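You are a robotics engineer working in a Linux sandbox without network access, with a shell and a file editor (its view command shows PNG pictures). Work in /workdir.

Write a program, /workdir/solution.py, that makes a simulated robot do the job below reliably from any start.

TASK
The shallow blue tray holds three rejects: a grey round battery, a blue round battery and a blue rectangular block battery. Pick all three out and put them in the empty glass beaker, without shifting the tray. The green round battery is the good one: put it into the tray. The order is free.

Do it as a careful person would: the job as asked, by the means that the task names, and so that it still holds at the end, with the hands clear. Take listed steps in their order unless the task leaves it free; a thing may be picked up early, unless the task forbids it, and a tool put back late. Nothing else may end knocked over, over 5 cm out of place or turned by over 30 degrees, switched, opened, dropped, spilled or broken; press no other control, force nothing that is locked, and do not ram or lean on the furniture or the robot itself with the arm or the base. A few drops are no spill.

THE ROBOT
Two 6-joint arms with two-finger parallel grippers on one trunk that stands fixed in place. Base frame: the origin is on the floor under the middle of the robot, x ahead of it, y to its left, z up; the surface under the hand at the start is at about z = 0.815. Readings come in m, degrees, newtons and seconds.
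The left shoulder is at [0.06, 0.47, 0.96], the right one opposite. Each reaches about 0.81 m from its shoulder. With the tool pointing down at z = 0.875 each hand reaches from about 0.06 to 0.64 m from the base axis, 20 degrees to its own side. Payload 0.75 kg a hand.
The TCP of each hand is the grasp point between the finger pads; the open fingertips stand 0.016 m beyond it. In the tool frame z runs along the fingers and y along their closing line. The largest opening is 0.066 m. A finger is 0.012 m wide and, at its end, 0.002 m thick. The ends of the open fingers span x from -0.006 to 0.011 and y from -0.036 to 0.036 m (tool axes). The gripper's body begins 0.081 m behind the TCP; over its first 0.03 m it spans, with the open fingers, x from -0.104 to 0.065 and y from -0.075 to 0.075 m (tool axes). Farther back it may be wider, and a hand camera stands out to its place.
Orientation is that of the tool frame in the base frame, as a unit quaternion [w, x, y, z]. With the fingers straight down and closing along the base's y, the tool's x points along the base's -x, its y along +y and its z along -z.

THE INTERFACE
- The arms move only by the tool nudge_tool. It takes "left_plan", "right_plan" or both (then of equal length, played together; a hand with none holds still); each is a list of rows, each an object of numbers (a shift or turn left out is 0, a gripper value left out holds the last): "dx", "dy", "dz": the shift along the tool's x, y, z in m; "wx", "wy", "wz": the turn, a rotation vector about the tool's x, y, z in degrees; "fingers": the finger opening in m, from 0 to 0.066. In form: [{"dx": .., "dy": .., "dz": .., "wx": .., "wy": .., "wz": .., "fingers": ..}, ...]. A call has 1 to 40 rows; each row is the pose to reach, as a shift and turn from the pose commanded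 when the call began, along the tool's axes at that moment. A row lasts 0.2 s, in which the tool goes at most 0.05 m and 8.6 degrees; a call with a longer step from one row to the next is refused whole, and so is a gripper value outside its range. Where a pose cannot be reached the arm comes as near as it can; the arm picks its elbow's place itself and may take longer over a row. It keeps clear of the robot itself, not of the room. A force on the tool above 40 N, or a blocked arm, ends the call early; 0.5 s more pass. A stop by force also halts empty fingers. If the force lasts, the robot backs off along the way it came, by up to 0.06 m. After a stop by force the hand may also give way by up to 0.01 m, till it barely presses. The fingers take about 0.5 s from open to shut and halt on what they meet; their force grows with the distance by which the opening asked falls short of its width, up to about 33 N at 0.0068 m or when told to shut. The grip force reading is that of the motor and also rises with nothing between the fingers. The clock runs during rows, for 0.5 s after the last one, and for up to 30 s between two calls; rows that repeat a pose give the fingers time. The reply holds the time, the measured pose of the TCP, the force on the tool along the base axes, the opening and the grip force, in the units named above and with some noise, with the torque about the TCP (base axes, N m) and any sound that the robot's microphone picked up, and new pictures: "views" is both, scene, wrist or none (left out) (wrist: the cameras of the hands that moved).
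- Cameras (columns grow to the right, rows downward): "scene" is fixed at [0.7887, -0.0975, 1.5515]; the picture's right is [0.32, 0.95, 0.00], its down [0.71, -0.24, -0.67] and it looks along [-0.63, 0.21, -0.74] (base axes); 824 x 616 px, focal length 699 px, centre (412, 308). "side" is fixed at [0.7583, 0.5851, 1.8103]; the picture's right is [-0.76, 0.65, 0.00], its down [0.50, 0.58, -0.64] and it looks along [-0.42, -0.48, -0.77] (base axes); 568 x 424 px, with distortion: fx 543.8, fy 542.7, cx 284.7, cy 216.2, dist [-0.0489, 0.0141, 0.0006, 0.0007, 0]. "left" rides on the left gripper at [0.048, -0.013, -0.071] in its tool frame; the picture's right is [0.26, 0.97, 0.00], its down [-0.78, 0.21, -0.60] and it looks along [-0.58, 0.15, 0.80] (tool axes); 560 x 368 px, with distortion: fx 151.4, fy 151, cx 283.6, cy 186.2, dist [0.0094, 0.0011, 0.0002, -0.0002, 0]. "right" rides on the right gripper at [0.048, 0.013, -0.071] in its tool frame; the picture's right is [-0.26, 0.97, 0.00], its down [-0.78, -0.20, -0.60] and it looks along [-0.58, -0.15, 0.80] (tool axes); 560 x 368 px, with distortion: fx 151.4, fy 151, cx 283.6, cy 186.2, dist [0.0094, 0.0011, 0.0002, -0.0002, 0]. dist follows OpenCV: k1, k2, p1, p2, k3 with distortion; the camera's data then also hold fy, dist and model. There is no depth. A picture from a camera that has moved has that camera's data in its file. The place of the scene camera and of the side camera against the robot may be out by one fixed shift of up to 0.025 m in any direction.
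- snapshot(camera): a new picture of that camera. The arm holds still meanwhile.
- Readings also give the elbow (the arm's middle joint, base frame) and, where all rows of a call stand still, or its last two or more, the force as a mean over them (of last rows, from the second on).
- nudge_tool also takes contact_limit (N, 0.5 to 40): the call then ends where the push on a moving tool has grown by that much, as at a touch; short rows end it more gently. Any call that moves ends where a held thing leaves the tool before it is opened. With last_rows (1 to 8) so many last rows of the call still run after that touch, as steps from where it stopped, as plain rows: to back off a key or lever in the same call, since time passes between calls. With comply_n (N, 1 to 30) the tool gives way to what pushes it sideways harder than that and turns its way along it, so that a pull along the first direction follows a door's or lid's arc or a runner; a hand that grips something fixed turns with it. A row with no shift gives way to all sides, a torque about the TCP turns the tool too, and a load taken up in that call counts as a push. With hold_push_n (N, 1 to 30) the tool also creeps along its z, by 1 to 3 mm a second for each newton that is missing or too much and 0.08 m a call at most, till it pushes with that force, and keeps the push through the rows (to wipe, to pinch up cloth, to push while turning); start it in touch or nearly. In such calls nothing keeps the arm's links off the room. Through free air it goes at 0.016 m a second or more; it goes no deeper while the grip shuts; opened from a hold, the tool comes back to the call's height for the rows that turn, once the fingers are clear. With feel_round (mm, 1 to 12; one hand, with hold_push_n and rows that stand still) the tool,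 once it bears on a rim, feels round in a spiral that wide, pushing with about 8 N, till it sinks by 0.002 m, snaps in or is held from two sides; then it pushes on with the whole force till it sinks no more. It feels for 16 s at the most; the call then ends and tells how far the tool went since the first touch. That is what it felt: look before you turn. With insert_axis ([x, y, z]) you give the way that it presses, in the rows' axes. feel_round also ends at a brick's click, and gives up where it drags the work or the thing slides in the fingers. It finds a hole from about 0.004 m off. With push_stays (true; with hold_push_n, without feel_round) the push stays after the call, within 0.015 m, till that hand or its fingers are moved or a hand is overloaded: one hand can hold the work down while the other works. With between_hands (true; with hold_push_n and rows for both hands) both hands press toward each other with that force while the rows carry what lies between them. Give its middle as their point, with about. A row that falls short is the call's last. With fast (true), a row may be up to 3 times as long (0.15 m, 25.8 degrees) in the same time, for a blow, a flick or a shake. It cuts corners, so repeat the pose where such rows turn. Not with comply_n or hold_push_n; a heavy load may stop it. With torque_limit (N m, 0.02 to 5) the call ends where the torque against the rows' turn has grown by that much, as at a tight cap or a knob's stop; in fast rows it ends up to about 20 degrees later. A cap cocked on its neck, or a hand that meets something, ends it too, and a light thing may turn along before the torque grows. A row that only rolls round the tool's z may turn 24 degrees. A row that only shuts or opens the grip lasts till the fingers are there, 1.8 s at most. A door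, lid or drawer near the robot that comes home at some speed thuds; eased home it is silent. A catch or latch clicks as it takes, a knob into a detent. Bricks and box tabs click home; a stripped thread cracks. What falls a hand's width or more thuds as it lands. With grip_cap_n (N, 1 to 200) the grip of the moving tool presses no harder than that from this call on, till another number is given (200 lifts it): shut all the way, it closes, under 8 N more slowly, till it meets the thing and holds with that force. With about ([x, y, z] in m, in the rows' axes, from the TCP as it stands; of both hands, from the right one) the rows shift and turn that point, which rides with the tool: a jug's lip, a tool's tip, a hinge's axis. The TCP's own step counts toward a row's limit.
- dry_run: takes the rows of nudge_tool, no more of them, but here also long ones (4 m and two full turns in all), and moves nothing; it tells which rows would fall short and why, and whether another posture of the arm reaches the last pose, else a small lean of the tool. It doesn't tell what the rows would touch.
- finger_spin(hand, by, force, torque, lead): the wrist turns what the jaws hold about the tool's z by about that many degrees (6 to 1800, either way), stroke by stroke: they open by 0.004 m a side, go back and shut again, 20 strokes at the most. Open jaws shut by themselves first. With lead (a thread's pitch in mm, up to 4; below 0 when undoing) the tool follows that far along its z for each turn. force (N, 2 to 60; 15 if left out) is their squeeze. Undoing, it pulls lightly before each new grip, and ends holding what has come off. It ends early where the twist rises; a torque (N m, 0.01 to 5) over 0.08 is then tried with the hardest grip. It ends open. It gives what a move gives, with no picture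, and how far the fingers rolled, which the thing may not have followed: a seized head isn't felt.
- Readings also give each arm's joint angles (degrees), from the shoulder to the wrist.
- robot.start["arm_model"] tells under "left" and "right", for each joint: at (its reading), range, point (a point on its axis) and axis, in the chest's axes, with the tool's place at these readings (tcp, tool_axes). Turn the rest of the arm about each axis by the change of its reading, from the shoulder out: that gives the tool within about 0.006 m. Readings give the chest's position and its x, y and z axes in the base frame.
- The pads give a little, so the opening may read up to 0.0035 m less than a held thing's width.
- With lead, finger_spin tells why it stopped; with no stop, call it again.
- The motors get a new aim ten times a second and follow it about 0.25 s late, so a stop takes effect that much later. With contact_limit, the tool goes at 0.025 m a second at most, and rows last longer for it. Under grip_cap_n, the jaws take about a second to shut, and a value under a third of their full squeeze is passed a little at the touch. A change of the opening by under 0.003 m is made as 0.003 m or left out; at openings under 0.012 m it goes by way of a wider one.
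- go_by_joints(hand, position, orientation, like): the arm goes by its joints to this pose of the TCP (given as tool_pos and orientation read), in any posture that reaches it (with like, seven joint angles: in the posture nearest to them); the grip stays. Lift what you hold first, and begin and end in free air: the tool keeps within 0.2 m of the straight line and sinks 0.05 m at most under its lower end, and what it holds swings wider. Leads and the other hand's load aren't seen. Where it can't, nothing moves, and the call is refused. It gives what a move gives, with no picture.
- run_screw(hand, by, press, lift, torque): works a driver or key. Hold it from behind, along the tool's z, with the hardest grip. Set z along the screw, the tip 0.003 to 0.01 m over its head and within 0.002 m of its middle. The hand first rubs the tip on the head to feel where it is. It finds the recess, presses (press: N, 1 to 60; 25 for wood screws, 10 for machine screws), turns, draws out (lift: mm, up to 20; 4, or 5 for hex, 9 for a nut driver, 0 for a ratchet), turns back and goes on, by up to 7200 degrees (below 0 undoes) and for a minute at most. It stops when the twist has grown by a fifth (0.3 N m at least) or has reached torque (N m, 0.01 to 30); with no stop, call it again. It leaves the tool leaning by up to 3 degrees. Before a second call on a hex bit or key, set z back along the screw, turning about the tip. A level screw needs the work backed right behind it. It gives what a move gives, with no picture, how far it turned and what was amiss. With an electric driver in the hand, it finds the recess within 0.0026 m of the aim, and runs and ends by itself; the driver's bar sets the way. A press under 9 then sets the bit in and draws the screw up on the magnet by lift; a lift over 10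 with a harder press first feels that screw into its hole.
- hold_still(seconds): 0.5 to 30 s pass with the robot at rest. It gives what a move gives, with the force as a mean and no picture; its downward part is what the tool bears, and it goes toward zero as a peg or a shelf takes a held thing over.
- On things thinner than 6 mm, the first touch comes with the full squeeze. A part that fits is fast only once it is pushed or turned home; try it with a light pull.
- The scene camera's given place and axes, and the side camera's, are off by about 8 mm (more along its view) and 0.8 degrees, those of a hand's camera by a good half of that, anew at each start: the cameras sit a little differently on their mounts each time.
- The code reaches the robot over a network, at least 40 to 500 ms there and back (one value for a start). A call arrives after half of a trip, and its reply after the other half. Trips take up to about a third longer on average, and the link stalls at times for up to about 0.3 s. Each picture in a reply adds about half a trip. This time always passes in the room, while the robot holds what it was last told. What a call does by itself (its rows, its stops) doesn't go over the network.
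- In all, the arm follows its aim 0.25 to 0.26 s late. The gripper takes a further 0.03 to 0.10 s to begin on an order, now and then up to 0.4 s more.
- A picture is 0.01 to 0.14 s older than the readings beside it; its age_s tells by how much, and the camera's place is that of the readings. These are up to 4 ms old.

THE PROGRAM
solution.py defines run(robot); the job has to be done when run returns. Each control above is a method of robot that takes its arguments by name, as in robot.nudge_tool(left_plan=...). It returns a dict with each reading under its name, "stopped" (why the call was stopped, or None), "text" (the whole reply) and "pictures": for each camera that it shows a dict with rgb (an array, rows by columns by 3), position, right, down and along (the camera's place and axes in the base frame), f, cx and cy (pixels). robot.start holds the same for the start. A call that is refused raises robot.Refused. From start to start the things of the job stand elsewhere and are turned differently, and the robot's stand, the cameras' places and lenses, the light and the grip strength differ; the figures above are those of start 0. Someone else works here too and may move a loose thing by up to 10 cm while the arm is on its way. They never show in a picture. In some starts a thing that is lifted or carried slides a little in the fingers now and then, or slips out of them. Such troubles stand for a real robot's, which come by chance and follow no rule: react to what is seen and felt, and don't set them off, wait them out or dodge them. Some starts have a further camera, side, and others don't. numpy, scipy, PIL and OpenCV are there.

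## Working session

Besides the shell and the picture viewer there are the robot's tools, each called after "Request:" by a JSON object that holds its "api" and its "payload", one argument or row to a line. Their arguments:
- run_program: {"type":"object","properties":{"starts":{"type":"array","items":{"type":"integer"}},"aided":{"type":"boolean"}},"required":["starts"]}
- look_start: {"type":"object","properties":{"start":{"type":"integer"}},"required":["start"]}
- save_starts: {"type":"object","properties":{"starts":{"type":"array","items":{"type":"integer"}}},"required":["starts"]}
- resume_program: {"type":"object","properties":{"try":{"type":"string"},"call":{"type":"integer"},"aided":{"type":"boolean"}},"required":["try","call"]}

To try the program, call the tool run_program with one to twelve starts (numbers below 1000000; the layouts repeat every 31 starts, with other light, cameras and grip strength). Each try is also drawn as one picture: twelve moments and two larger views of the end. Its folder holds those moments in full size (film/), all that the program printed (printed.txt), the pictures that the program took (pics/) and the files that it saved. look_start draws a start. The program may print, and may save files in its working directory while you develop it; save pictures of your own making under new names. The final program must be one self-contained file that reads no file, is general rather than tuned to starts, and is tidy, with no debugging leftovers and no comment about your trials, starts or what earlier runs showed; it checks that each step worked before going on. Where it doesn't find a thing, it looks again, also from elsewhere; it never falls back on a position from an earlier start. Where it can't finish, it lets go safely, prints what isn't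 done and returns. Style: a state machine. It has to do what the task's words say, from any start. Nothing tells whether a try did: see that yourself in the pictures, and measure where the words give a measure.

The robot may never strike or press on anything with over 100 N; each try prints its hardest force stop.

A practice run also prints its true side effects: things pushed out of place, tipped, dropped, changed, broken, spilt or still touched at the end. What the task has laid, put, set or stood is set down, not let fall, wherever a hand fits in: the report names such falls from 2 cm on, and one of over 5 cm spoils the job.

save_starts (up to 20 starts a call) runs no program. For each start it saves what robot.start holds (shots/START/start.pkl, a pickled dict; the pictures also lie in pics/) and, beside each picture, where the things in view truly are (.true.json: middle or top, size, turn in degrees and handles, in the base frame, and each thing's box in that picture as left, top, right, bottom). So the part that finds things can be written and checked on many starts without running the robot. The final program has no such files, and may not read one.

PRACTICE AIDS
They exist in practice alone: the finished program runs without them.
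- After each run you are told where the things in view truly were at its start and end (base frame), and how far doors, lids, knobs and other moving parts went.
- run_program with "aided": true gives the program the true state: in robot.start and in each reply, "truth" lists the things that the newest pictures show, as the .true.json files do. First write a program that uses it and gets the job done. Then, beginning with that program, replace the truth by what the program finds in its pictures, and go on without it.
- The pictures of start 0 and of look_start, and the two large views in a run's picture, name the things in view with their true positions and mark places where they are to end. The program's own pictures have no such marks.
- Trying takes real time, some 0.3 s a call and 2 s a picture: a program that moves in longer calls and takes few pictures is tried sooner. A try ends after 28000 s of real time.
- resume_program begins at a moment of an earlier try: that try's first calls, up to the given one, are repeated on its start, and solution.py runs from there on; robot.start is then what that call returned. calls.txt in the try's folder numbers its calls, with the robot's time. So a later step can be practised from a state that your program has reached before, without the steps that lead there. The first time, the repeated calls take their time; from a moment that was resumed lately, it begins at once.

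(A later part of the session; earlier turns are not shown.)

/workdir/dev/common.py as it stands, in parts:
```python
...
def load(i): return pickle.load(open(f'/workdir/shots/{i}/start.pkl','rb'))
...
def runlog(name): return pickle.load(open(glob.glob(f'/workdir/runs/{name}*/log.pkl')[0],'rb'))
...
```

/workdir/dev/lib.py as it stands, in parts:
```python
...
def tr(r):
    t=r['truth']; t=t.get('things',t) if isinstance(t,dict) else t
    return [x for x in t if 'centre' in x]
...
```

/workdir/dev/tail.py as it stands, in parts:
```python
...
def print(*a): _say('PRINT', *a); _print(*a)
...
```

```bash
cd /workdir/dev; cat > t_mv.py <<'E'
from lib import *
import os
for d in sorted(glob.glob('/workdir/runs/0*')):
    if not os.path.exists(d+'/log.pkl'): continue
    log=pickle.load(open(d+'/log.pkl','rb')); last={}
    for i,e in enumerate(log):
        r=e[1]
        if not r.get('truth'): continue
        for x in tr(r):
            c=np.array(x['centre']); n=x['name']
            if n in last:
                j,c0=last[n]
                if np.linalg.norm(c-c0)>0.012 and abs(c[2]-c0[2])<0.002 and 'left_tool_pos' in r:
                    h=min(np.linalg.norm(np.array(r[s+'_tool_pos'])-c0) for s in('left','right'))
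                    print(d.split('/')[-1],n,j,i,'t',r.get('t'),(c-c0)*1000,'hand dist',round(h,3),'z',c[2])
            last[n]=(i,c)
E
python t_mv.py
```

```text
003_start0 rechargeable battery 0 0 t 0.0 [ 0. 32.  0.] hand dist 0.358 z 0.826
003_start0 rechargeable battery 1 1 t 2.5 [ 0. 32.  0.] hand dist 0.358 z 0.826
003_start0 rechargeable battery 2 2 t 5.7 [ 0. 32.  0.] hand dist 0.331 z 0.826
003_start0 rechargeable battery 3 3 t 7.7 [ 0. 32.  0.] hand dist 0.331 z 0.826
003_start0 rechargeable battery 4 4 t 9.7 [ 0. 32.  0.] hand dist 0.331 z 0.826
003_start0 rechargeable battery 5 5 t 11.6 [ 0. 32.  0.] hand dist 0.331 z 0.826
003_start0 rechargeable battery 6 6 t 13.7 [ 0. 32.  0.] hand dist 0.331 z 0.826
003_start0 rechargeable battery 7 7 t 15.8 [ 0. 32.  0.] hand dist 0.323 z 0.826
003_start0 rechargeable battery 8 8 t 18.5 [ 0. 32.  0.] hand dist 0.202 z 0.826
003_start0 rechargeable battery 9 9 t 20.2 [ 0. 32.  0.] hand dist 0.128 z 0.826
003_start0 rechargeable battery 10 10 t 21.9 [ 0. 32.  0.] hand dist 0.091 z 0.826
003_start0 rechargeable battery 11 11 t 23.4 [ 0. 32.  0.] hand dist 0.089 z 0.826
003_start0 rechargeable battery 12 12 t 26.0 [ 0. 32.  0.] hand dist 0.089 z 0.826
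003_start0 rechargeable battery 13 13 t 28.6 [ 0. 32.  0.] hand dist 0.09 z 0.826
003_start0 rechargeable battery 14 14 t 33.9 [ 0. 32.  0.] hand dist 0.089 z 0.826
003_start0 rechargeable battery 15 15 t 36.7 [ 0. 32.  0.] hand dist 0.086 z 0.826
003_start0 rechargeable battery 16 16 t 38.3 [ 0. 32.  0.] hand dist 0.054 z 0.826
003_start0 rechargeable battery 17 17 t 40.6 [ 0. 32.  0.] hand dist 0.18 z 0.826
003_start0 rechargeable battery 18 18 t 42.6 [ 0. 32.  0.] hand dist 0.216 z 0.826
003_start0 rechargeable battery 19 19 t 44.4 [ 0. 32.  0.] hand dist 0.17 z 0.826
003_start0 rechargeable battery 20 20 t 47.3 [ 0. 32.  0.] hand dist 0.179 z 0.826
003_start0 rechargeable battery 21 21 t 52.1 [ 0. 32.  0.] hand dist 0.18 z 0.826
003_start0 rechargeable battery 22 22 t 55.1 [ 0. 32.  0.] hand dist 0.172 z 0.826
003_start0 rechargeable battery 24 24 t 58.5 [ 0. 32.  0.] hand dist 0.348 z 0.826
003_start0 rechargeable battery 25 25 t 61.2 [ 0. 32.  0.] hand dist 0.348 z 0.826
003_start0 rechargeable battery 26 26 t 63.1 [ 0. 32.  0.] hand dist 0.348 z 0.826
003_start0 rechargeable battery 27 27 t 65.1 [ 0. 32.  0.] hand dist 0.348 z 0.826
003_start0 rechargeable battery 28 28 t 67.0 [ 0. 32.  0.] hand dist 0.349 z 0.826
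003_start0 rechargeable battery 29 29 t 69.0 [ 0. 32.  0.] hand dist 0.349 z 0.826
003_start0 rechargeable battery 30 30 t 71.0 [ 0. 32.  0.] hand dist 0.349 z 0.826
003_start0 rechargeable battery 31 31 t 73.6 [ 0. 32.  0.] hand dist 0.162 z 0.826
003_start0 rechargeable battery 32 32 t 76.4 [ 0. 32.  0.] hand dist 0.119 z 0.826
003_start0 rechargeable battery 33 33 t 78.6 [ 0. 32.  0.] hand dist 0.071 z 0.826
004_start0 rechargeable battery 0 0 t 0.0 [ 0. 32.  0.] hand dist 0.358 z 0.826
004_start0 rechargeable battery 1 1 t 2.7 [ 0. 32.  0.] hand dist 0.375 z 0.826
004_start0 rechargeable battery 2 2 t 7.0 [ 0. 32.  0.] hand dist 0.262 z 0.826
004_start0 rechargeable battery 4 4 t 11.5 [ 0. 32.  0.] hand dist 0.263 z 0.826
004_start0 rechargeable battery 6 6 t 16.1 [ 0. 32.  0.] hand dist 0.262 z 0.826
004_start0 rechargeable battery 8 8 t 18.5 [ 0. 32.  0.] hand dist 0.261 z 0.826
005_start16 rechargeable battery 0 0 t 0.0 [ 0. 32.  0.] hand dist 0.344 z 0.826
005_start16 rechargeable battery 1 1 t 2.6 [ 0. 32.  0.] hand dist 0.345 z 0.826
005_start16 rechargeable battery 2 2 t 5.1 [ 0. 32.  0.] hand dist 0.2 z 0.826
005_start16 rechargeable battery 3 3 t 6.8 [ 0. 32.  0.] hand dist 0.105 z 0.826
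005_start16 rechargeable battery 4 4 t 7.9 [ 0. 32.  0.] hand dist 0.098 z 0.826
005_start16 rechargeable battery 5 5 t 8.9 [ 0. 32.  0.] hand dist 0.097 z 0.826
005_start16 rechargeable battery 6 6 t 11.3 [ 0. 32.  0.] hand dist 0.082 z 0.826
005_start16 rechargeable battery 7 7 t 12.6 [ 0. 32.  0.] hand dist 0.079 z 0.826
005_start16 rechargeable battery 8 8 t 13.8 [ 0. 32.  0.] hand dist 0.079 z 0.826
005_start16 rechargeable battery 9 9 t 17.0 [ 0. 32.  0.] hand dist 0.079 z 0.826
005_start16 rechargeable battery 10 10 t 19.4 [ 0. 32.  0.] hand dist 0.085 z 0.826
005_start16 rechargeable battery 11 11 t 21.2 [ 0. 32.  0.] hand dist 0.207 z 0.826
005_start16 rechargeable battery 12 12 t 23.8 [ 0. 32.  0.] hand dist 0.26 z 0.826
005_start16 rechargeable battery 13 13 t 24.9 [ 0. 32.  0.] hand dist 0.265 z 0.826
005_start16 rechargeable battery 14 14 t 26.0 [ 0. 32.  0.] hand dist 0.264 z 0.826
005_start16 rechargeable battery 15 15 t 27.1 [ 0. 32.  0.] hand dist 0.263 z 0.826
005_start16 rechargeable battery 16 16 t 28.2 [ 0. 32.  0.] hand dist 0.263 z 0.826
005_start16 rechargeable battery 17 17 t 30.9 [ 0. 32.  0.] hand dist 0.242 z 0.826
005_start16 rechargeable battery 18 18 t 32.7 [ 0. 32.  0.] hand dist 0.241 z 0.826
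005_start16 rechargeable battery 19 19 t 35.8 [ 0. 32.  0.] hand dist 0.291 z 0.826
005_start16 rechargeable battery 20 20 t 38.4 [ 0. 32.  0.] hand dist 0.166 z 0.826
005_start16 rechargeable battery 21 21 t 40.1 [ 0. 32.  0.] hand dist 0.057 z 0.826
005_start16 rechargeable battery 22 22 t 41.1 [ 0. 32.  0.] hand dist 0.051 z 0.826
005_start16 rechargeable battery 23 23 t 42.2 [ 0. 32.  0.] hand dist 0.05 z 0.826
005_start16 rechargeable battery 24 24 t 44.6 [ 0. 32.  0.] hand dist 0.034 z 0.826
005_start16 rechargeable battery 25 25 t 45.9 [ 0. 33.  0.] hand dist 0.033 z 0.826
005_start16 rechargeable battery 26 26 t 47.1 [ 0. 33.  0.] hand dist 0.033 z 0.826
005_start16 rechargeable battery 27 27 t 49.9 [ 0. 27.  0.] hand dist 0.032 z 0.826
005_start16 rechargeable battery 36 36 t 65.6 [-216.   79.    0.] hand dist 0.24 z 0.826
005_start16 rechargeable battery 37 37 t 68.5 [-216.   79.    0.] hand dist 0.29 z 0.826
005_start16 rechargeable battery 38 38 t 71.1 [-216.   79.    0.] hand dist 0.161 z 0.826
005_start16 rechargeable battery 39 39 t 72.8 [-216.   79.    0.] hand dist 0.049 z 0.826
005_start16 rechargeable battery 40 40 t 73.9 [-216.   79.    0.] hand dist 0.042 z 0.826
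005_start16 rechargeable battery 41 41 t 75.0 [-216.   79.    0.] hand dist 0.037 z 0.826
005_start16 rechargeable battery 42 42 t 77.3 [-216.   79.    0.] hand dist 0.015 z 0.826
005_start16 rechargeable battery 43 43 t 78.6 [-218.   80.    0.] hand dist 0.012 z 0.826
005_start16 rechargeable battery 44 44 t 79.9 [-218.   81.    0.] hand dist 0.012 z 0.826
005_start16 rechargeable battery 45 45 t 82.6 [-218.   86.    0.] hand dist 0.012 z 0.826
007_start10 rechargeable battery 0 0 t 0.0 [ 0. 32.  0.] hand dist 0.359 z 0.826
007_start10 rechargeable battery 1 1 t 2.0 [ 0. 32.  0.] hand dist 0.359 z 0.826
007_start10 rechargeable battery 2 2 t 3.5 [ 0. 32.  0.] hand dist 0.428 z 0.826
007_start10 rechargeable battery 3 3 t 7.5 [ 0. 32.  0.] hand dist 0.198 z 0.826
007_start10 rechargeable battery 4 4 t 10.4 [ 0. 32.  0.] hand dist 0.217 z 0.826
007_start10 rechargeable battery 5 5 t 13.4 [ 0. 32.  0.] hand dist 0.239 z 0.826
007_start10 rechargeable battery 6 6 t 15.5 [ 0. 32.  0.] hand dist 0.256 z 0.826
007_start10 rechargeable battery 7 7 t 17.1 [ 0. 32.  0.] hand dist 0.25 z 0.826
007_start10 rechargeable battery 8 8 t 18.7 [ 0. 32.  0.] hand dist 0.237 z 0.826
007_start10 rechargeable battery 9 9 t 22.6 [ 0. 32.  0.] hand dist 0.139 z 0.826
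007_start10 rechargeable battery 10 10 t 25.5 [ 0. 32.  0.] hand dist 0.185 z 0.826
007_start10 rechargeable battery 11 11 t 27.9 [ 0. 32.  0.] hand dist 0.181 z 0.826
007_start10 rechargeable battery 12 12 t 29.8 [ 0. 32.  0.] hand dist 0.173 z 0.826
007_start10 rechargeable battery 13 13 t 31.2 [ 0. 32.  0.] hand dist 0.184 z 0.826
007_start10 rechargeable battery 14 14 t 32.8 [ 0. 32.  0.] hand dist 0.194 z 0.826
007_start10 rechargeable battery 15 15 t 36.4 [ 0. 32.  0.] hand dist 0.135 z 0.826
007_start10 rechargeable battery 16 16 t 40.9 [ 0. 32.  0.] hand dist 0.217 z 0.826
007_start10 rechargeable battery 17 17 t 46.4 [ 0. 32.  0.] hand dist 0.225 z 0.826
007_start10 rechargeable battery 18 18 t 47.8 [ 0. 32.  0.] hand dist 0.225 z 0.826
007_start10 rechargeable battery 19 19 t 49.8 [ 0. 32.  0.] hand dist 0.247 z 0.826
007_start10 rechargeable battery 20 20 t 52.2 [ 0. 32.  0.] hand dist 0.217 z 0.826
007_start10 rechargeable battery 21 21 t 57.3 [ 0. 32.  0.] hand dist 0.188 z 0.826
007_start10 rechargeable battery 22 22 t 62.1 [ 0. 32.  0.] hand dist 0.172 z 0.826
007_start10 rechargeable battery 23 23 t 65.0 [ 0. 32.  0.] hand dist 0.184 z 0.826
007_start10 rechargeable battery 24 24 t 66.8 [ 0. 32.  0.] hand dist 0.205 z 0.826
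007_start10 rechargeable battery 25 25 t 68.6 [ 0. 32.  0.] hand dist 0.199 z 0.826
007_start10 rechargeable battery 26 26 t 70.6 [ 0. 32.  0.] hand dist 0.204 z 0.826
007_start10 rechargeable battery 27 27 t 74.3 [ 0. 32.  0.] hand dist 0.432 z 0.826
007_start10 rechargeable battery 28 28 t 77.9 [ 0. 32.  0.] hand dist 0.155 z 0.826
007_start10 rechargeable battery 29 29 t 83.0 [ 0. 32.  0.] hand dist 0.195 z 0.826
007_start10 rechargeable battery 30 30 t 87.1 [ 0. 32.  0.] hand dist 0.141 z 0.826
007_start10 rechargeable battery 31 31 t 88.7 [ 0. 32.  0.] hand dist 0.137 z 0.826
007_start10 rechargeable battery 32 32 t 90.7 [ 0. 32.  0.] hand dist 0.126 z 0.826
007_start10 rechargeable battery 33 33 t 92.5 [ 0. 32.  0.] hand dist 0.131 z 0.826
007_start10 rechargeable battery 34 34 t 95.3 [ 0. 32.  0.] hand dist 0.227 z 0.826
007_start10 rechargeable battery 35 35 t 98.4 [ 0. 32.  0.] hand dist 0.154 z 0.826
007_start10 rechargeable battery 36 36 t 102.3 [ 0. 32.  0.] hand dist 0.145 z 0.826
007_start10 rechargeable battery 37 37 t 103.9 [ 0. 32.  0.] hand dist 0.149 z 0.826
007_start10 rechargeable battery 38 38 t 106.1 [ 0. 32.  0.] hand dist 0.188 z 0.826
007_start10 rechargeable battery 39 39 t 108.1 [ 0. 32.  0.] hand dist 0.134 z 0.826
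007_start10 rechargeable battery 40 40 t 110.8 [ 0. 32.  0.] hand dist 0.151 z 0.826
007_start10 rechargeable battery 41 41 t 114.0 [ 0. 32.  0.] hand dist 0.173 z 0.826
007_start10 rechargeable battery 42 42 t 117.5 [ 0. 32.  0.] hand dist 0.141 z 0.826
007_start10 rechargeable battery 43 43 t 119.1 [ 0. 32.  0.] hand dist 0.147 z 0.826
007_start10 rechargeable battery 44 44 t 121.1 [ 0. 32.  0.] hand dist 0.167 z 0.826
007_start10 rechargeable battery 45 45 t 122.9 [ 0. 32.  0.] hand dist 0.15 z 0.826
007_start10 rechargeable battery 46 46 t 125.6 [ 0. 32.  0.] hand dist 0.17 z 0.826
007_start10 lab beaker 46 47 t 128.2 [47. -9.  0.] hand dist 0.161 z 0.862
007_start10 rechargeable battery 47 47 t 128.2 [ 0. 32.  0.] hand dist 0.113 z 0.826
007_start10 rechargeable battery 48 48 t 130.7 [ 0. 32.  0.] hand dist 0.208 z 0.826
007_start10 rechargeable battery 49 49 t 132.4 [ 0. 32.  0.] hand dist 0.201 z 0.826
007_start10 rechargeable battery 50 50 t 134.2 [ 0. 32.  0.] hand dist 0.197 z 0.826
007_start10 rechargeable battery 51 51 t 135.8 [ 0. 32.  0.] hand dist 0.202 z 0.826
007_start10 rechargeable battery 52 52 t 139.2 [ 0. 32.  0.] hand dist 0.429 z 0.826
007_start16 rechargeable battery 0 0 t 0.0 [ 0. 32.  0.] hand dist 0.344 z 0.826
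007_start16 rechargeable battery 1 1 t 1.4 [ 0. 32.  0.] hand dist 0.364 z 0.826
007_start16 rechargeable battery 2 2 t 3.4 [ 0. 32.  0.] hand dist 0.441 z 0.826
007_start16 rechargeable battery 3 3 t 6.9 [ 0. 32.  0.] hand dist 0.2 z 0.826
007_start16 rechargeable battery 4 4 t 10.5 [ 0. 32.  0.] hand dist 0.16 z 0.826
007_start16 rechargeable battery 5 5 t 13.4 [ 0. 32.  0.] hand dist 0.2 z 0.826
007_start16 rechargeable battery 6 6 t 15.6 [ 0. 32.  0.] hand dist 0.213 z 0.826
007_start16 rechargeable battery 7 7 t 17.7 [ 0. 32.  0.] hand dist 0.185 z 0.826
007_start16 rechargeable battery 8 8 t 19.6 [ 0. 32.  0.] hand dist 0.199 z 0.826
007_start16 rechargeable battery 9 9 t 23.7 [ 0. 32.  0.] hand dist 0.159 z 0.826
007_start16 rechargeable battery 10 10 t 26.5 [ 0. 32.  0.] hand dist 0.167 z 0.826
007_start16 rechargeable battery 11 11 t 29.1 [ 0. 32.  0.] hand dist 0.17 z 0.826
007_start16 rechargeable battery 12 12 t 31.0 [ 0. 32.  0.] hand dist 0.187 z 0.826
007_start16 rechargeable battery 13 13 t 32.9 [ 0. 32.  0.] hand dist 0.169 z 0.826
007_start16 rechargeable battery 14 14 t 34.8 [ 0. 32.  0.] hand dist 0.172 z 0.826
007_start16 rechargeable battery 15 15 t 37.8 [ 0. 32.  0.] hand dist 0.174 z 0.826
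007_start16 rechargeable battery 16 16 t 41.5 [ 0. 32.  0.] hand dist 0.139 z 0.826
007_start16 rechargeable battery 17 17 t 44.1 [ 0. 32.  0.] hand dist 0.198 z 0.826
007_start16 rechargeable battery 18 18 t 45.9 [ 0. 32.  0.] hand dist 0.199 z 0.826
007_start16 rechargeable battery 19 19 t 47.5 [ 0. 32.  0.] hand dist 0.206 z 0.826
007_start16 rechargeable battery 20 20 t 49.4 [ 0. 32.  0.] hand dist 0.212 z 0.826
007_start16 rechargeable battery 21 21 t 53.4 [ 0. 32.  0.] hand dist 0.143 z 0.826
007_start16 rechargeable battery 22 22 t 56.0 [ 0. 32.  0.] hand dist 0.204 z 0.826
007_start16 rechargeable battery 23 23 t 58.5 [ 0. 32.  0.] hand dist 0.15 z 0.826
007_start16 rechargeable battery 24 24 t 60.7 [ 0. 32.  0.] hand dist 0.18 z 0.826
007_start16 rechargeable battery 25 25 t 62.9 [ 0. 32.  0.] hand dist 0.139 z 0.826
007_start16 rechargeable battery 26 26 t 64.8 [ 0. 32.  0.] hand dist 0.181 z 0.826
007_start16 rechargeable battery 27 27 t 68.3 [ 0. 32.  0.] hand dist 0.441 z 0.826
007_start16 rechargeable battery 28 28 t 73.0 [ 0. 32.  0.] hand dist 0.167 z 0.826
007_start16 rechargeable battery 29 29 t 77.2 [ 0. 32.  0.] hand dist 0.152 z 0.826
007_start16 rechargeable battery 30 30 t 80.0 [ 0. 32.  0.] hand dist 0.136 z 0.826
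007_start16 rechargeable battery 31 31 t 81.7 [ 0. 32.  0.] hand dist 0.14 z 0.826
007_start16 rechargeable battery 32 32 t 83.8 [ 0. 32.  0.] hand dist 0.108 z 0.826
007_start16 rechargeable battery 33 33 t 85.9 [ 0. 32.  0.] hand dist 0.115 z 0.826
007_start16 rechargeable battery 34 34 t 88.4 [ 0. 32.  0.] hand dist 0.116 z 0.826
007_start16 rechargeable battery 35 35 t 91.2 [ 0. 32.  0.] hand dist 0.23 z 0.826
007_start16 rechargeable battery 36 36 t 95.6 [ 0. 32.  0.] hand dist 0.131 z 0.826
007_start16 rechargeable battery 37 37 t 97.3 [ 0. 32.  0.] hand dist 0.122 z 0.826
007_start16 rechargeable battery 38 38 t 99.0 [ 0. 32.  0.] hand dist 0.107 z 0.826
007_start16 rechargeable battery 39 39 t 101.1 [ 0. 32.  0.] hand dist 0.15 z 0.826
007_start16 rechargeable battery 40 40 t 105.1 [ 0. 32.  0.] hand dist 0.11 z 0.826
007_start16 rechargeable battery 41 41 t 108.6 [ 0. 32.  0.] hand dist 0.169 z 0.826
007_start16 rechargeable battery 42 42 t 112.2 [ 0. 32.  0.] hand dist 0.227 z 0.826
007_start16 rechargeable battery 43 43 t 114.2 [ 0. 32.  0.] hand dist 0.226 z 0.826
007_start16 rechargeable battery 44 44 t 115.8 [ 0. 32.  0.] hand dist 0.237 z 0.826
007_start16 rechargeable battery 45 45 t 117.7 [ 0. 32.  0.] hand dist 0.241 z 0.826
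007_start16 rechargeable battery 46 46 t 120.1 [ 0. 32.  0.] hand dist 0.164 z 0.826
007_start16 rechargeable battery 47 47 t 124.6 [ 0. 32.  0.] hand dist 0.214 z 0.826
007_start16 rechargeable battery 48 48 t 128.4 [ 0. 32.  0.] hand dist 0.212 z 0.826
< truncated lines 181-1692 >
...6
016_start15 rechargeable battery 28 28 t 62.2 [ 0. 32.  0.] hand dist 0.232 z 0.826
016_start15 rechargeable battery 29 29 t 65.6 [ 0. 32.  0.] hand dist 0.205 z 0.826
016_start15 rechargeable battery 30 30 t 66.7 [ 0. 32.  0.] hand dist 0.202 z 0.826
016_start15 rechargeable battery 31 31 t 67.8 [ 0. 32.  0.] hand dist 0.201 z 0.826
016_start15 rechargeable battery 32 32 t 68.9 [ 0. 32.  0.] hand dist 0.2 z 0.826
016_start15 rechargeable battery 33 33 t 71.4 [ 0. 32.  0.] hand dist 0.2 z 0.826
016_start15 rechargeable battery 34 34 t 72.7 [ 0. 32.  0.] hand dist 0.2 z 0.826
016_start15 rechargeable battery 35 35 t 74.0 [ 0. 32.  0.] hand dist 0.202 z 0.826
016_start15 rechargeable battery 36 36 t 75.8 [ 0. 32.  0.] hand dist 0.247 z 0.826
016_start15 rechargeable battery 37 37 t 78.1 [ 0. 32.  0.] hand dist 0.264 z 0.826
016_start15 rechargeable battery 38 38 t 84.2 [ 0. 32.  0.] hand dist 0.073 z 0.826
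016_start15 rechargeable battery 39 39 t 86.7 [ 0. 32.  0.] hand dist 0.049 z 0.826
016_start15 rechargeable battery 40 40 t 88.5 [ 0. 32.  0.] hand dist 0.043 z 0.826
016_start15 rechargeable battery 41 41 t 89.7 [ 0. 32.  0.] hand dist 0.032 z 0.826
016_start15 rechargeable battery 42 42 t 92.4 [ 0. 32.  0.] hand dist 0.032 z 0.826
016_start15 rechargeable battery 43 43 t 93.8 [ 0. 31.  1.] hand dist 0.032 z 0.827
016_start15 rechargeable battery 44 44 t 95.1 [ 0. 32.  1.] hand dist 0.032 z 0.827
016_start15 rechargeable battery 99 100 t 210.6 [-172.    1.    0.] hand dist 0.006 z 0.839
016_start17 rechargeable battery 0 0 t 0.0 [ 0. 32.  0.] hand dist 0.352 z 0.826
016_start17 rechargeable battery 1 1 t 1.1 [ 0. 32.  0.] hand dist 0.352 z 0.826
016_start17 rechargeable battery 2 2 t 5.6 [ 0. 32.  0.] hand dist 0.352 z 0.826
016_start17 rechargeable battery 4 4 t 8.3 [ 0. 32.  0.] hand dist 0.352 z 0.826
016_start17 rechargeable battery 5 5 t 9.5 [ 0. 32.  0.] hand dist 0.372 z 0.826
016_start17 rechargeable battery 6 6 t 13.3 [ 0. 32.  0.] hand dist 0.515 z 0.826
016_start17 rechargeable battery 8 8 t 16.1 [ 0. 32.  0.] hand dist 0.514 z 0.826
016_start17 rechargeable battery 11 11 t 22.8 [ 0. 32.  0.] hand dist 0.173 z 0.826
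016_start17 rechargeable battery 12 12 t 26.2 [ 0. 32.  0.] hand dist 0.183 z 0.826
016_start17 rechargeable battery 13 13 t 31.5 [ 0. 32.  0.] hand dist 0.519 z 0.826
016_start17 rechargeable battery 14 14 t 36.4 [ 0. 32.  0.] hand dist 0.27 z 0.826
016_start17 rechargeable battery 15 15 t 42.4 [ 0. 32.  0.] hand dist 0.124 z 0.826
016_start17 rechargeable battery 16 16 t 45.3 [ 0. 32.  0.] hand dist 0.094 z 0.826
016_start17 rechargeable battery 17 17 t 47.6 [ 0. 32.  0.] hand dist 0.081 z 0.826
016_start17 rechargeable battery 18 18 t 49.0 [ 0. 32.  0.] hand dist 0.078 z 0.826
016_start17 rechargeable battery 19 19 t 50.3 [ 0. 32.  0.] hand dist 0.076 z 0.826
016_start17 rechargeable battery 20 20 t 51.5 [ 0. 32.  0.] hand dist 0.076 z 0.826
016_start17 rechargeable battery 21 21 t 54.4 [ 0. 32.  0.] hand dist 0.074 z 0.826
016_start17 rechargeable battery 22 22 t 56.1 [ 0. 32.  0.] hand dist 0.075 z 0.826
016_start17 rechargeable battery 23 23 t 58.8 [ 0. 32.  0.] hand dist 0.185 z 0.826
016_start17 rechargeable battery 24 24 t 62.4 [ 0. 32.  0.] hand dist 0.214 z 0.826
016_start17 rechargeable battery 25 25 t 65.1 [ 0. 32.  0.] hand dist 0.202 z 0.826
016_start17 rechargeable battery 26 26 t 68.6 [ 0. 32.  0.] hand dist 0.172 z 0.826
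016_start17 rechargeable battery 27 27 t 69.8 [ 0. 32.  0.] hand dist 0.168 z 0.826
016_start17 rechargeable battery 28 28 t 71.1 [ 0. 32.  0.] hand dist 0.167 z 0.826
016_start17 rechargeable battery 29 29 t 72.5 [ 0. 32.  0.] hand dist 0.166 z 0.826
016_start17 rechargeable battery 30 30 t 73.7 [ 0. 32.  0.] hand dist 0.166 z 0.826
016_start17 rechargeable battery 31 31 t 76.4 [ 0. 32.  0.] hand dist 0.166 z 0.826
016_start17 rechargeable battery 32 32 t 77.9 [ 0. 32.  0.] hand dist 0.167 z 0.826
016_start17 rechargeable battery 33 33 t 79.3 [ 0. 32.  0.] hand dist 0.169 z 0.826
016_start17 rechargeable battery 34 34 t 81.4 [ 0. 32.  0.] hand dist 0.22 z 0.826
016_start17 rechargeable battery 35 35 t 86.9 [ 0. 32.  0.] hand dist 0.25 z 0.826
016_start17 rechargeable battery 36 36 t 92.3 [ 0. 32.  0.] hand dist 0.523 z 0.826
016_start17 rechargeable battery 37 37 t 99.0 [ 0. 32.  0.] hand dist 0.085 z 0.826
016_start17 rechargeable battery 38 38 t 102.2 [ 0. 32.  0.] hand dist 0.056 z 0.826
016_start17 rechargeable battery 39 39 t 104.5 [ 0. 32.  0.] hand dist 0.045 z 0.826
016_start17 rechargeable battery 40 40 t 105.9 [ 0. 32.  0.] hand dist 0.039 z 0.826
016_start17 rechargeable battery 41 41 t 107.2 [ 0. 32.  0.] hand dist 0.038 z 0.826
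016_start17 rechargeable battery 42 42 t 108.5 [ 0. 32.  0.] hand dist 0.039 z 0.826
016_start17 rechargeable battery 43 43 t 109.7 [ 0. 32.  0.] hand dist 0.039 z 0.826
016_start17 rechargeable battery 44 44 t 112.4 [ 0. 32.  0.] hand dist 0.037 z 0.826
016_start17 rechargeable battery 45 45 t 114.0 [ 0. 32.  0.] hand dist 0.037 z 0.826
016_start17 rechargeable battery 46 46 t 115.5 [ 1. 32.  1.] hand dist 0.038 z 0.827
016_start26 rechargeable battery 0 0 t 0.0 [ 0. 32.  0.] hand dist 0.38 z 0.826
016_start26 rechargeable battery 1 1 t 1.1 [ 0. 32.  0.] hand dist 0.38 z 0.826
016_start26 rechargeable battery 2 2 t 5.7 [ 0. 32.  0.] hand dist 0.38 z 0.826
016_start26 rechargeable battery 4 4 t 8.2 [ 0. 32.  0.] hand dist 0.38 z 0.826
016_start26 rechargeable battery 5 5 t 9.3 [ 0. 32.  0.] hand dist 0.398 z 0.826
016_start26 rechargeable battery 6 6 t 12.5 [ 0. 32.  0.] hand dist 0.503 z 0.826
016_start26 rechargeable battery 8 8 t 15.0 [ 0. 32.  0.] hand dist 0.502 z 0.826
016_start26 rechargeable battery 11 11 t 21.7 [ 0. 32.  0.] hand dist 0.166 z 0.826
016_start26 rechargeable battery 12 12 t 25.0 [ 0. 32.  0.] hand dist 0.176 z 0.826
016_start26 rechargeable battery 13 13 t 27.8 [ 0. 32.  0.] hand dist 0.222 z 0.826
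016_start26 rechargeable battery 14 14 t 34.7 [ 0. 32.  0.] hand dist 0.119 z 0.826
016_start26 rechargeable battery 15 15 t 37.9 [ 0. 32.  0.] hand dist 0.092 z 0.826
016_start26 rechargeable battery 16 16 t 40.0 [ 0. 32.  0.] hand dist 0.074 z 0.826
016_start26 rechargeable battery 17 17 t 41.6 [ 0. 32.  0.] hand dist 0.076 z 0.826
016_start26 rechargeable battery 18 18 t 42.9 [ 0. 32.  0.] hand dist 0.075 z 0.826
016_start26 rechargeable battery 19 19 t 44.1 [ 0. 32.  0.] hand dist 0.074 z 0.826
016_start26 rechargeable battery 20 20 t 45.2 [ 0. 32.  0.] hand dist 0.074 z 0.826
016_start26 rechargeable battery 21 21 t 46.4 [ 0. 32.  0.] hand dist 0.072 z 0.826
016_start26 rechargeable battery 22 22 t 49.6 [ 0. 32.  0.] hand dist 0.071 z 0.826
016_start26 rechargeable battery 23 23 t 51.2 [ 0. 32.  0.] hand dist 0.072 z 0.826
016_start26 rechargeable battery 24 24 t 53.8 [ 0. 32.  0.] hand dist 0.162 z 0.826
016_start26 rechargeable battery 25 25 t 54.8 [ 0. 32.  0.] hand dist 0.163 z 0.826
016_start26 block battery 25 26 t 57.6 [-97. -54.  -1.] hand dist 0.11 z 0.972
016_start26 rechargeable battery 26 26 t 57.6 [ 0. 32.  0.] hand dist 0.193 z 0.826
016_start26 rechargeable battery 27 27 t 60.1 [ 0. 32.  0.] hand dist 0.174 z 0.826
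016_start26 rechargeable battery 28 28 t 63.5 [ 0. 32.  0.] hand dist 0.143 z 0.826
016_start26 rechargeable battery 29 29 t 64.7 [ 0. 32.  0.] hand dist 0.138 z 0.826
016_start26 rechargeable battery 30 30 t 65.9 [ 0. 32.  0.] hand dist 0.137 z 0.826
016_start26 rechargeable battery 31 31 t 67.1 [ 0. 32.  0.] hand dist 0.136 z 0.826
016_start26 rechargeable battery 32 32 t 68.9 [ 0. 32.  0.] hand dist 0.135 z 0.826
016_start26 rechargeable battery 33 33 t 70.2 [ 0. 32.  0.] hand dist 0.137 z 0.826
016_start26 rechargeable battery 34 34 t 72.4 [ 0. 32.  0.] hand dist 0.195 z 0.826
016_start26 rechargeable battery 35 35 t 77.4 [ 0. 32.  0.] hand dist 0.228 z 0.826
016_start26 rechargeable battery 36 36 t 86.7 [ 0. 32.  0.] hand dist 0.176 z 0.826
016_start26 rechargeable battery 37 37 t 90.2 [ 0. 32.  0.] hand dist 0.076 z 0.826
016_start26 rechargeable battery 38 38 t 93.0 [ 0. 32.  0.] hand dist 0.054 z 0.826
016_start26 rechargeable battery 39 39 t 95.2 [ 0. 32.  0.] hand dist 0.041 z 0.826
016_start26 rechargeable battery 40 40 t 96.5 [ 0. 32.  0.] hand dist 0.033 z 0.826
016_start26 rechargeable battery 41 41 t 97.9 [ 0. 32.  0.] hand dist 0.031 z 0.826
016_start26 rechargeable battery 42 42 t 100.9 [ 0. 34.  0.] hand dist 0.031 z 0.826
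016_start26 rechargeable battery 55 55 t 124.3 [-105.  -14.    0.] hand dist 0.137 z 0.826
016_start26 rechargeable battery 56 56 t 125.7 [-105.  -14.    0.] hand dist 0.139 z 0.826
016_start26 rechargeable battery 57 57 t 127.0 [-105.  -14.    0.] hand dist 0.142 z 0.826
016_start26 rechargeable battery 58 58 t 129.2 [-105.  -14.    0.] hand dist 0.205 z 0.826
016_start26 rechargeable battery 59 59 t 138.0 [-105.  -14.    0.] hand dist 0.223 z 0.826
016_start26 rechargeable battery 60 60 t 147.3 [-105.  -14.    0.] hand dist 0.178 z 0.826
016_start26 rechargeable battery 61 61 t 151.2 [-105.  -14.    0.] hand dist 0.08 z 0.826
016_start26 rechargeable battery 62 62 t 154.2 [-105.  -14.    0.] hand dist 0.039 z 0.826
016_start26 rechargeable battery 63 63 t 156.2 [-105.  -14.    0.] hand dist 0.026 z 0.826
016_start26 rechargeable battery 64 64 t 157.8 [-105.  -14.    0.] hand dist 0.026 z 0.826
016_start26 rechargeable battery 65 65 t 159.0 [-105.  -14.    0.] hand dist 0.02 z 0.826
016_start26 rechargeable battery 66 66 t 160.2 [-105.  -14.    0.] hand dist 0.019 z 0.826
016_start26 rechargeable battery 67 67 t 161.4 [-105.  -14.    0.] hand dist 0.017 z 0.826
016_start26 rechargeable battery 68 68 t 162.6 [-105.  -14.    0.] hand dist 0.016 z 0.826
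016_start26 rechargeable battery 69 69 t 163.8 [-105.  -14.    0.] hand dist 0.014 z 0.826
016_start26 rechargeable battery 70 70 t 166.5 [-105.  -16.    0.] hand dist 0.015 z 0.826
016_start26 rechargeable battery 71 71 t 168.2 [-105.  -16.    0.] hand dist 0.014 z 0.826
016_start26 rechargeable battery 115 115 t 272.5 [108.  29.   0.] hand dist 0.181 z 0.826
016_start26 rechargeable battery 116 116 t 274.5 [108.  29.   0.] hand dist 0.199 z 0.826
016_start26 rechargeable battery 117 117 t 279.5 [108.  29.   0.] hand dist 0.448 z 0.826
016_start30 rechargeable battery 0 0 t 0.0 [ 0. 32.  0.] hand dist 0.382 z 0.826
016_start30 rechargeable battery 1 1 t 1.0 [ 0. 32.  0.] hand dist 0.4 z 0.826
016_start30 rechargeable battery 2 2 t 4.5 [ 0. 32.  0.] hand dist 0.417 z 0.826
016_start30 rechargeable battery 4 4 t 6.9 [ 0. 32.  0.] hand dist 0.417 z 0.826
016_start30 rechargeable battery 5 5 t 7.9 [ 0. 32.  0.] hand dist 0.433 z 0.826
016_start30 rechargeable battery 6 6 t 12.2 [ 0. 32.  0.] hand dist 0.513 z 0.826
016_start30 rechargeable battery 8 8 t 14.3 [ 0. 32.  0.] hand dist 0.512 z 0.826
016_start30 rechargeable battery 11 11 t 19.8 [ 0. 32.  0.] hand dist 0.199 z 0.826
016_start30 rechargeable battery 12 12 t 22.9 [ 0. 32.  0.] hand dist 0.204 z 0.826
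016_start30 rechargeable battery 13 13 t 29.0 [ 0. 32.  0.] hand dist 0.298 z 0.826
016_start30 rechargeable battery 14 14 t 34.5 [ 0. 32.  0.] hand dist 0.114 z 0.826
016_start30 rechargeable battery 15 15 t 36.9 [ 0. 32.  0.] hand dist 0.092 z 0.826
016_start30 rechargeable battery 16 16 t 38.8 [ 0. 32.  0.] hand dist 0.081 z 0.826
016_start30 rechargeable battery 17 17 t 40.1 [ 0. 32.  0.] hand dist 0.08 z 0.826
016_start30 rechargeable battery 18 18 t 41.1 [ 0. 32.  0.] hand dist 0.079 z 0.826
016_start30 rechargeable battery 19 19 t 42.2 [ 0. 32.  0.] hand dist 0.079 z 0.826
016_start30 rechargeable battery 20 20 t 43.3 [ 0. 32.  0.] hand dist 0.078 z 0.826
016_start30 rechargeable battery 21 21 t 44.4 [ 0. 32.  0.] hand dist 0.076 z 0.826
016_start30 rechargeable battery 22 22 t 47.5 [ 0. 32.  0.] hand dist 0.079 z 0.826
016_start30 rechargeable battery 23 23 t 48.9 [ 0. 32.  0.] hand dist 0.078 z 0.826
016_start30 rechargeable battery 24 24 t 50.2 [ 0. 32.  0.] hand dist 0.08 z 0.826
016_start30 rechargeable battery 25 25 t 52.7 [ 0. 32.  0.] hand dist 0.196 z 0.826
016_start30 rechargeable battery 26 26 t 56.2 [ 0. 32.  0.] hand dist 0.274 z 0.826
016_start30 rechargeable battery 27 27 t 58.6 [ 0. 32.  0.] hand dist 0.265 z 0.826
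016_start30 rechargeable battery 28 28 t 61.9 [ 0. 32.  0.] hand dist 0.242 z 0.826
016_start30 rechargeable battery 29 29 t 63.0 [ 0. 32.  0.] hand dist 0.241 z 0.826
016_start30 rechargeable battery 30 30 t 64.1 [ 0. 32.  0.] hand dist 0.241 z 0.826
016_start30 rechargeable battery 31 31 t 65.1 [ 0. 32.  0.] hand dist 0.24 z 0.826
016_start30 rechargeable battery 32 32 t 66.2 [ 0. 32.  0.] hand dist 0.239 z 0.826
016_start30 rechargeable battery 33 33 t 68.3 [ 0. 32.  0.] hand dist 0.239 z 0.826
016_start30 rechargeable battery 34 34 t 69.6 [ 0. 32.  0.] hand dist 0.24 z 0.826
016_start30 rechargeable battery 35 35 t 70.9 [ 0. 32.  0.] hand dist 0.241 z 0.826
016_start30 rechargeable battery 36 36 t 72.8 [ 0. 32.  0.] hand dist 0.28 z 0.826
016_start30 rechargeable battery 37 37 t 75.3 [ 0. 32.  0.] hand dist 0.275 z 0.826
016_start30 rechargeable battery 38 38 t 79.7 [ 0. 32.  0.] hand dist 0.075 z 0.826
016_start30 rechargeable battery 39 39 t 82.1 [ 0. 32.  0.] hand dist 0.048 z 0.826
016_start30 rechargeable battery 40 40 t 83.9 [ 0. 32.  0.] hand dist 0.04 z 0.826
016_start30 rechargeable battery 41 41 t 85.1 [ 0. 32.  0.] hand dist 0.032 z 0.826
016_start30 rechargeable battery 42 42 t 86.2 [ 0. 32.  0.] hand dist 0.032 z 0.826
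016_start30 rechargeable battery 43 43 t 88.9 [-1. 33.  0.] hand dist 0.031 z 0.826
016_start30 rechargeable battery 44 44 t 90.3 [ 0. 33.  0.] hand dist 0.031 z 0.826
```

```bash
cd /workdir/dev; sed -i "s/if n in last:/if n in last and 'recharg' not in n:/; s/abs(c\[2\]-c0\[2\])<0.002/abs(c[2]-c0[2])<0.002 and c[2]<0.87/" t_mv.py; python t_mv.py | head -20; python - <<'E'
import sys; sys.path.insert(0,'/workdir/dev')
from lib import *
log=runlog('016_start30'); print([(x['name'],x['centre']) for x in tr(log[0][1])])
E
```

```text
007_start10 lab beaker 46 47 t 128.2 [47. -9.  0.] hand dist 0.161 z 0.862
008_start16 plywood offcut 44 45 t 133.8 [ 280. -690.    0.] hand dist 0.393 z 0.818
008_start16 plywood offcut 45 46 t 138.3 [-280.  690.    0.] hand dist 0.657 z 0.818
011_start5 soldered prototype board 78 78 t 174.1 [190. 210.   0.] hand dist 0.289 z 0.821
011_start5 plywood offcut 77 78 t 174.1 [ 280. -690.    0.] hand dist 0.532 z 0.818
011_start5 soldered prototype board 78 79 t 176.6 [-190. -210.    0.] hand dist 0.453 z 0.821
011_start5 soldered prototype board 80 80 t 179.5 [190. 210.   0.] hand dist 0.281 z 0.821
011_start5 soldered prototype board 80 81 t 182.2 [-190. -210.    0.] hand dist 0.416 z 0.821
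011_start5 soldered prototype board 81 81 t 182.2 [190. 210.   0.] hand dist 0.274 z 0.821
011_start5 soldered prototype board 81 82 t 184.1 [-190. -210.    0.] hand dist 0.413 z 0.821
011_start5 soldered prototype board 82 82 t 184.1 [190. 210.   0.] hand dist 0.272 z 0.821
011_start5 soldered prototype board 82 83 t 185.7 [-190. -210.    0.] hand dist 0.412 z 0.821
011_start5 soldered prototype board 83 83 t 185.7 [190. 210.   0.] hand dist 0.27 z 0.821
011_start5 soldered prototype board 83 84 t 187.1 [-190. -210.    0.] hand dist 0.411 z 0.821
011_start5 soldered prototype board 84 84 t 187.1 [190. 210.   0.] hand dist 0.268 z 0.821
011_start5 soldered prototype board 84 85 t 188.3 [-190. -210.    0.] hand dist 0.412 z 0.821
011_start5 soldered prototype board 85 85 t 188.3 [190. 210.   0.] hand dist 0.268 z 0.821
011_start5 soldered prototype board 85 86 t 189.6 [-190. -210.    0.] hand dist 0.412 z 0.821
011_start5 soldered prototype board 86 86 t 189.6 [190. 210.   0.] hand dist 0.268 z 0.821
011_start5 soldered prototype board 86 87 t 190.8 [-190. -210.    0.] hand dist 0.412 z 0.821
[('block battery', [0.549, 0.137, 0.843]), ('lab beaker', [0.34, 0.173, 0.862]), ('rechargeable battery', [0.54, 0.066, 0.826]), ('rechargeable battery', [0.54, 0.098, 0.826]), ('rechargeable battery', [0.423, -0.203, 0.822]), ('battery tray', [0.54, 0.1, 0.824]), ('tester spring contact', [0.621, 0.207, 0.841]), ('cross screwdriver', [0.6, -0.13, 0.83])]
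```

```bash
cd /workdir/dev; cat > t_mv.py <<'E'
from lib import *
import os,sys
for d in sorted(sum((glob.glob(f'/workdir/runs/{a}*') for a in sys.argv[1:]),[])):
    if not os.path.exists(d+'/log.pkl'): continue
    log=pickle.load(open(d+'/log.pkl','rb')); last=None
    for i,e in enumerate(log):
        r=e[1]
        if not r.get('truth'): continue
        g=[np.array(x['centre']) for x in tr(r) if 'recharg' in x['name'] and abs(x['centre'][2]-0.822)<0.0015]
        if len(g)==1:
            if last is not None and np.linalg.norm(g[0]-last[1])>0.012 and 'left_tool_pos' in r:
                h=min(np.linalg.norm(np.array(r[s+'_tool_pos'])-last[1]) for s in('left','right'))
                print(d.split('/')[-1],last[0],i,'t',r.get('t'),(g[0]-last[1])*1000,'hand dist',round(h,3))
            last=(i,g[0])
E
python t_mv.py 0 | head -20; grep -n -i "moved\|someone" /workdir/runs/007_start10/*.txt | head -5 | cut -c1-300
```

```text
010_start25 92 93 t 206.9 [-63. -27.   0.] hand dist 0.076
010_start25 93 94 t 214.1 [-25.  -6.   0.] hand dist 0.492
011_start0 83 84 t 206.6 [ 17. -50.   0.] hand dist 0.07
011_start0 84 85 t 214.6 [ -4. -20.   0.] hand dist 0.363
011_start3 78 79 t 188.0 [ 18. -88.   0.] hand dist 0.077
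011_start7 79 80 t 170.2 [-85. -49.   0.] hand dist 0.046
013_start9 94 95 t 217.8 [ -6. -73.   0.] hand dist 0.036
```

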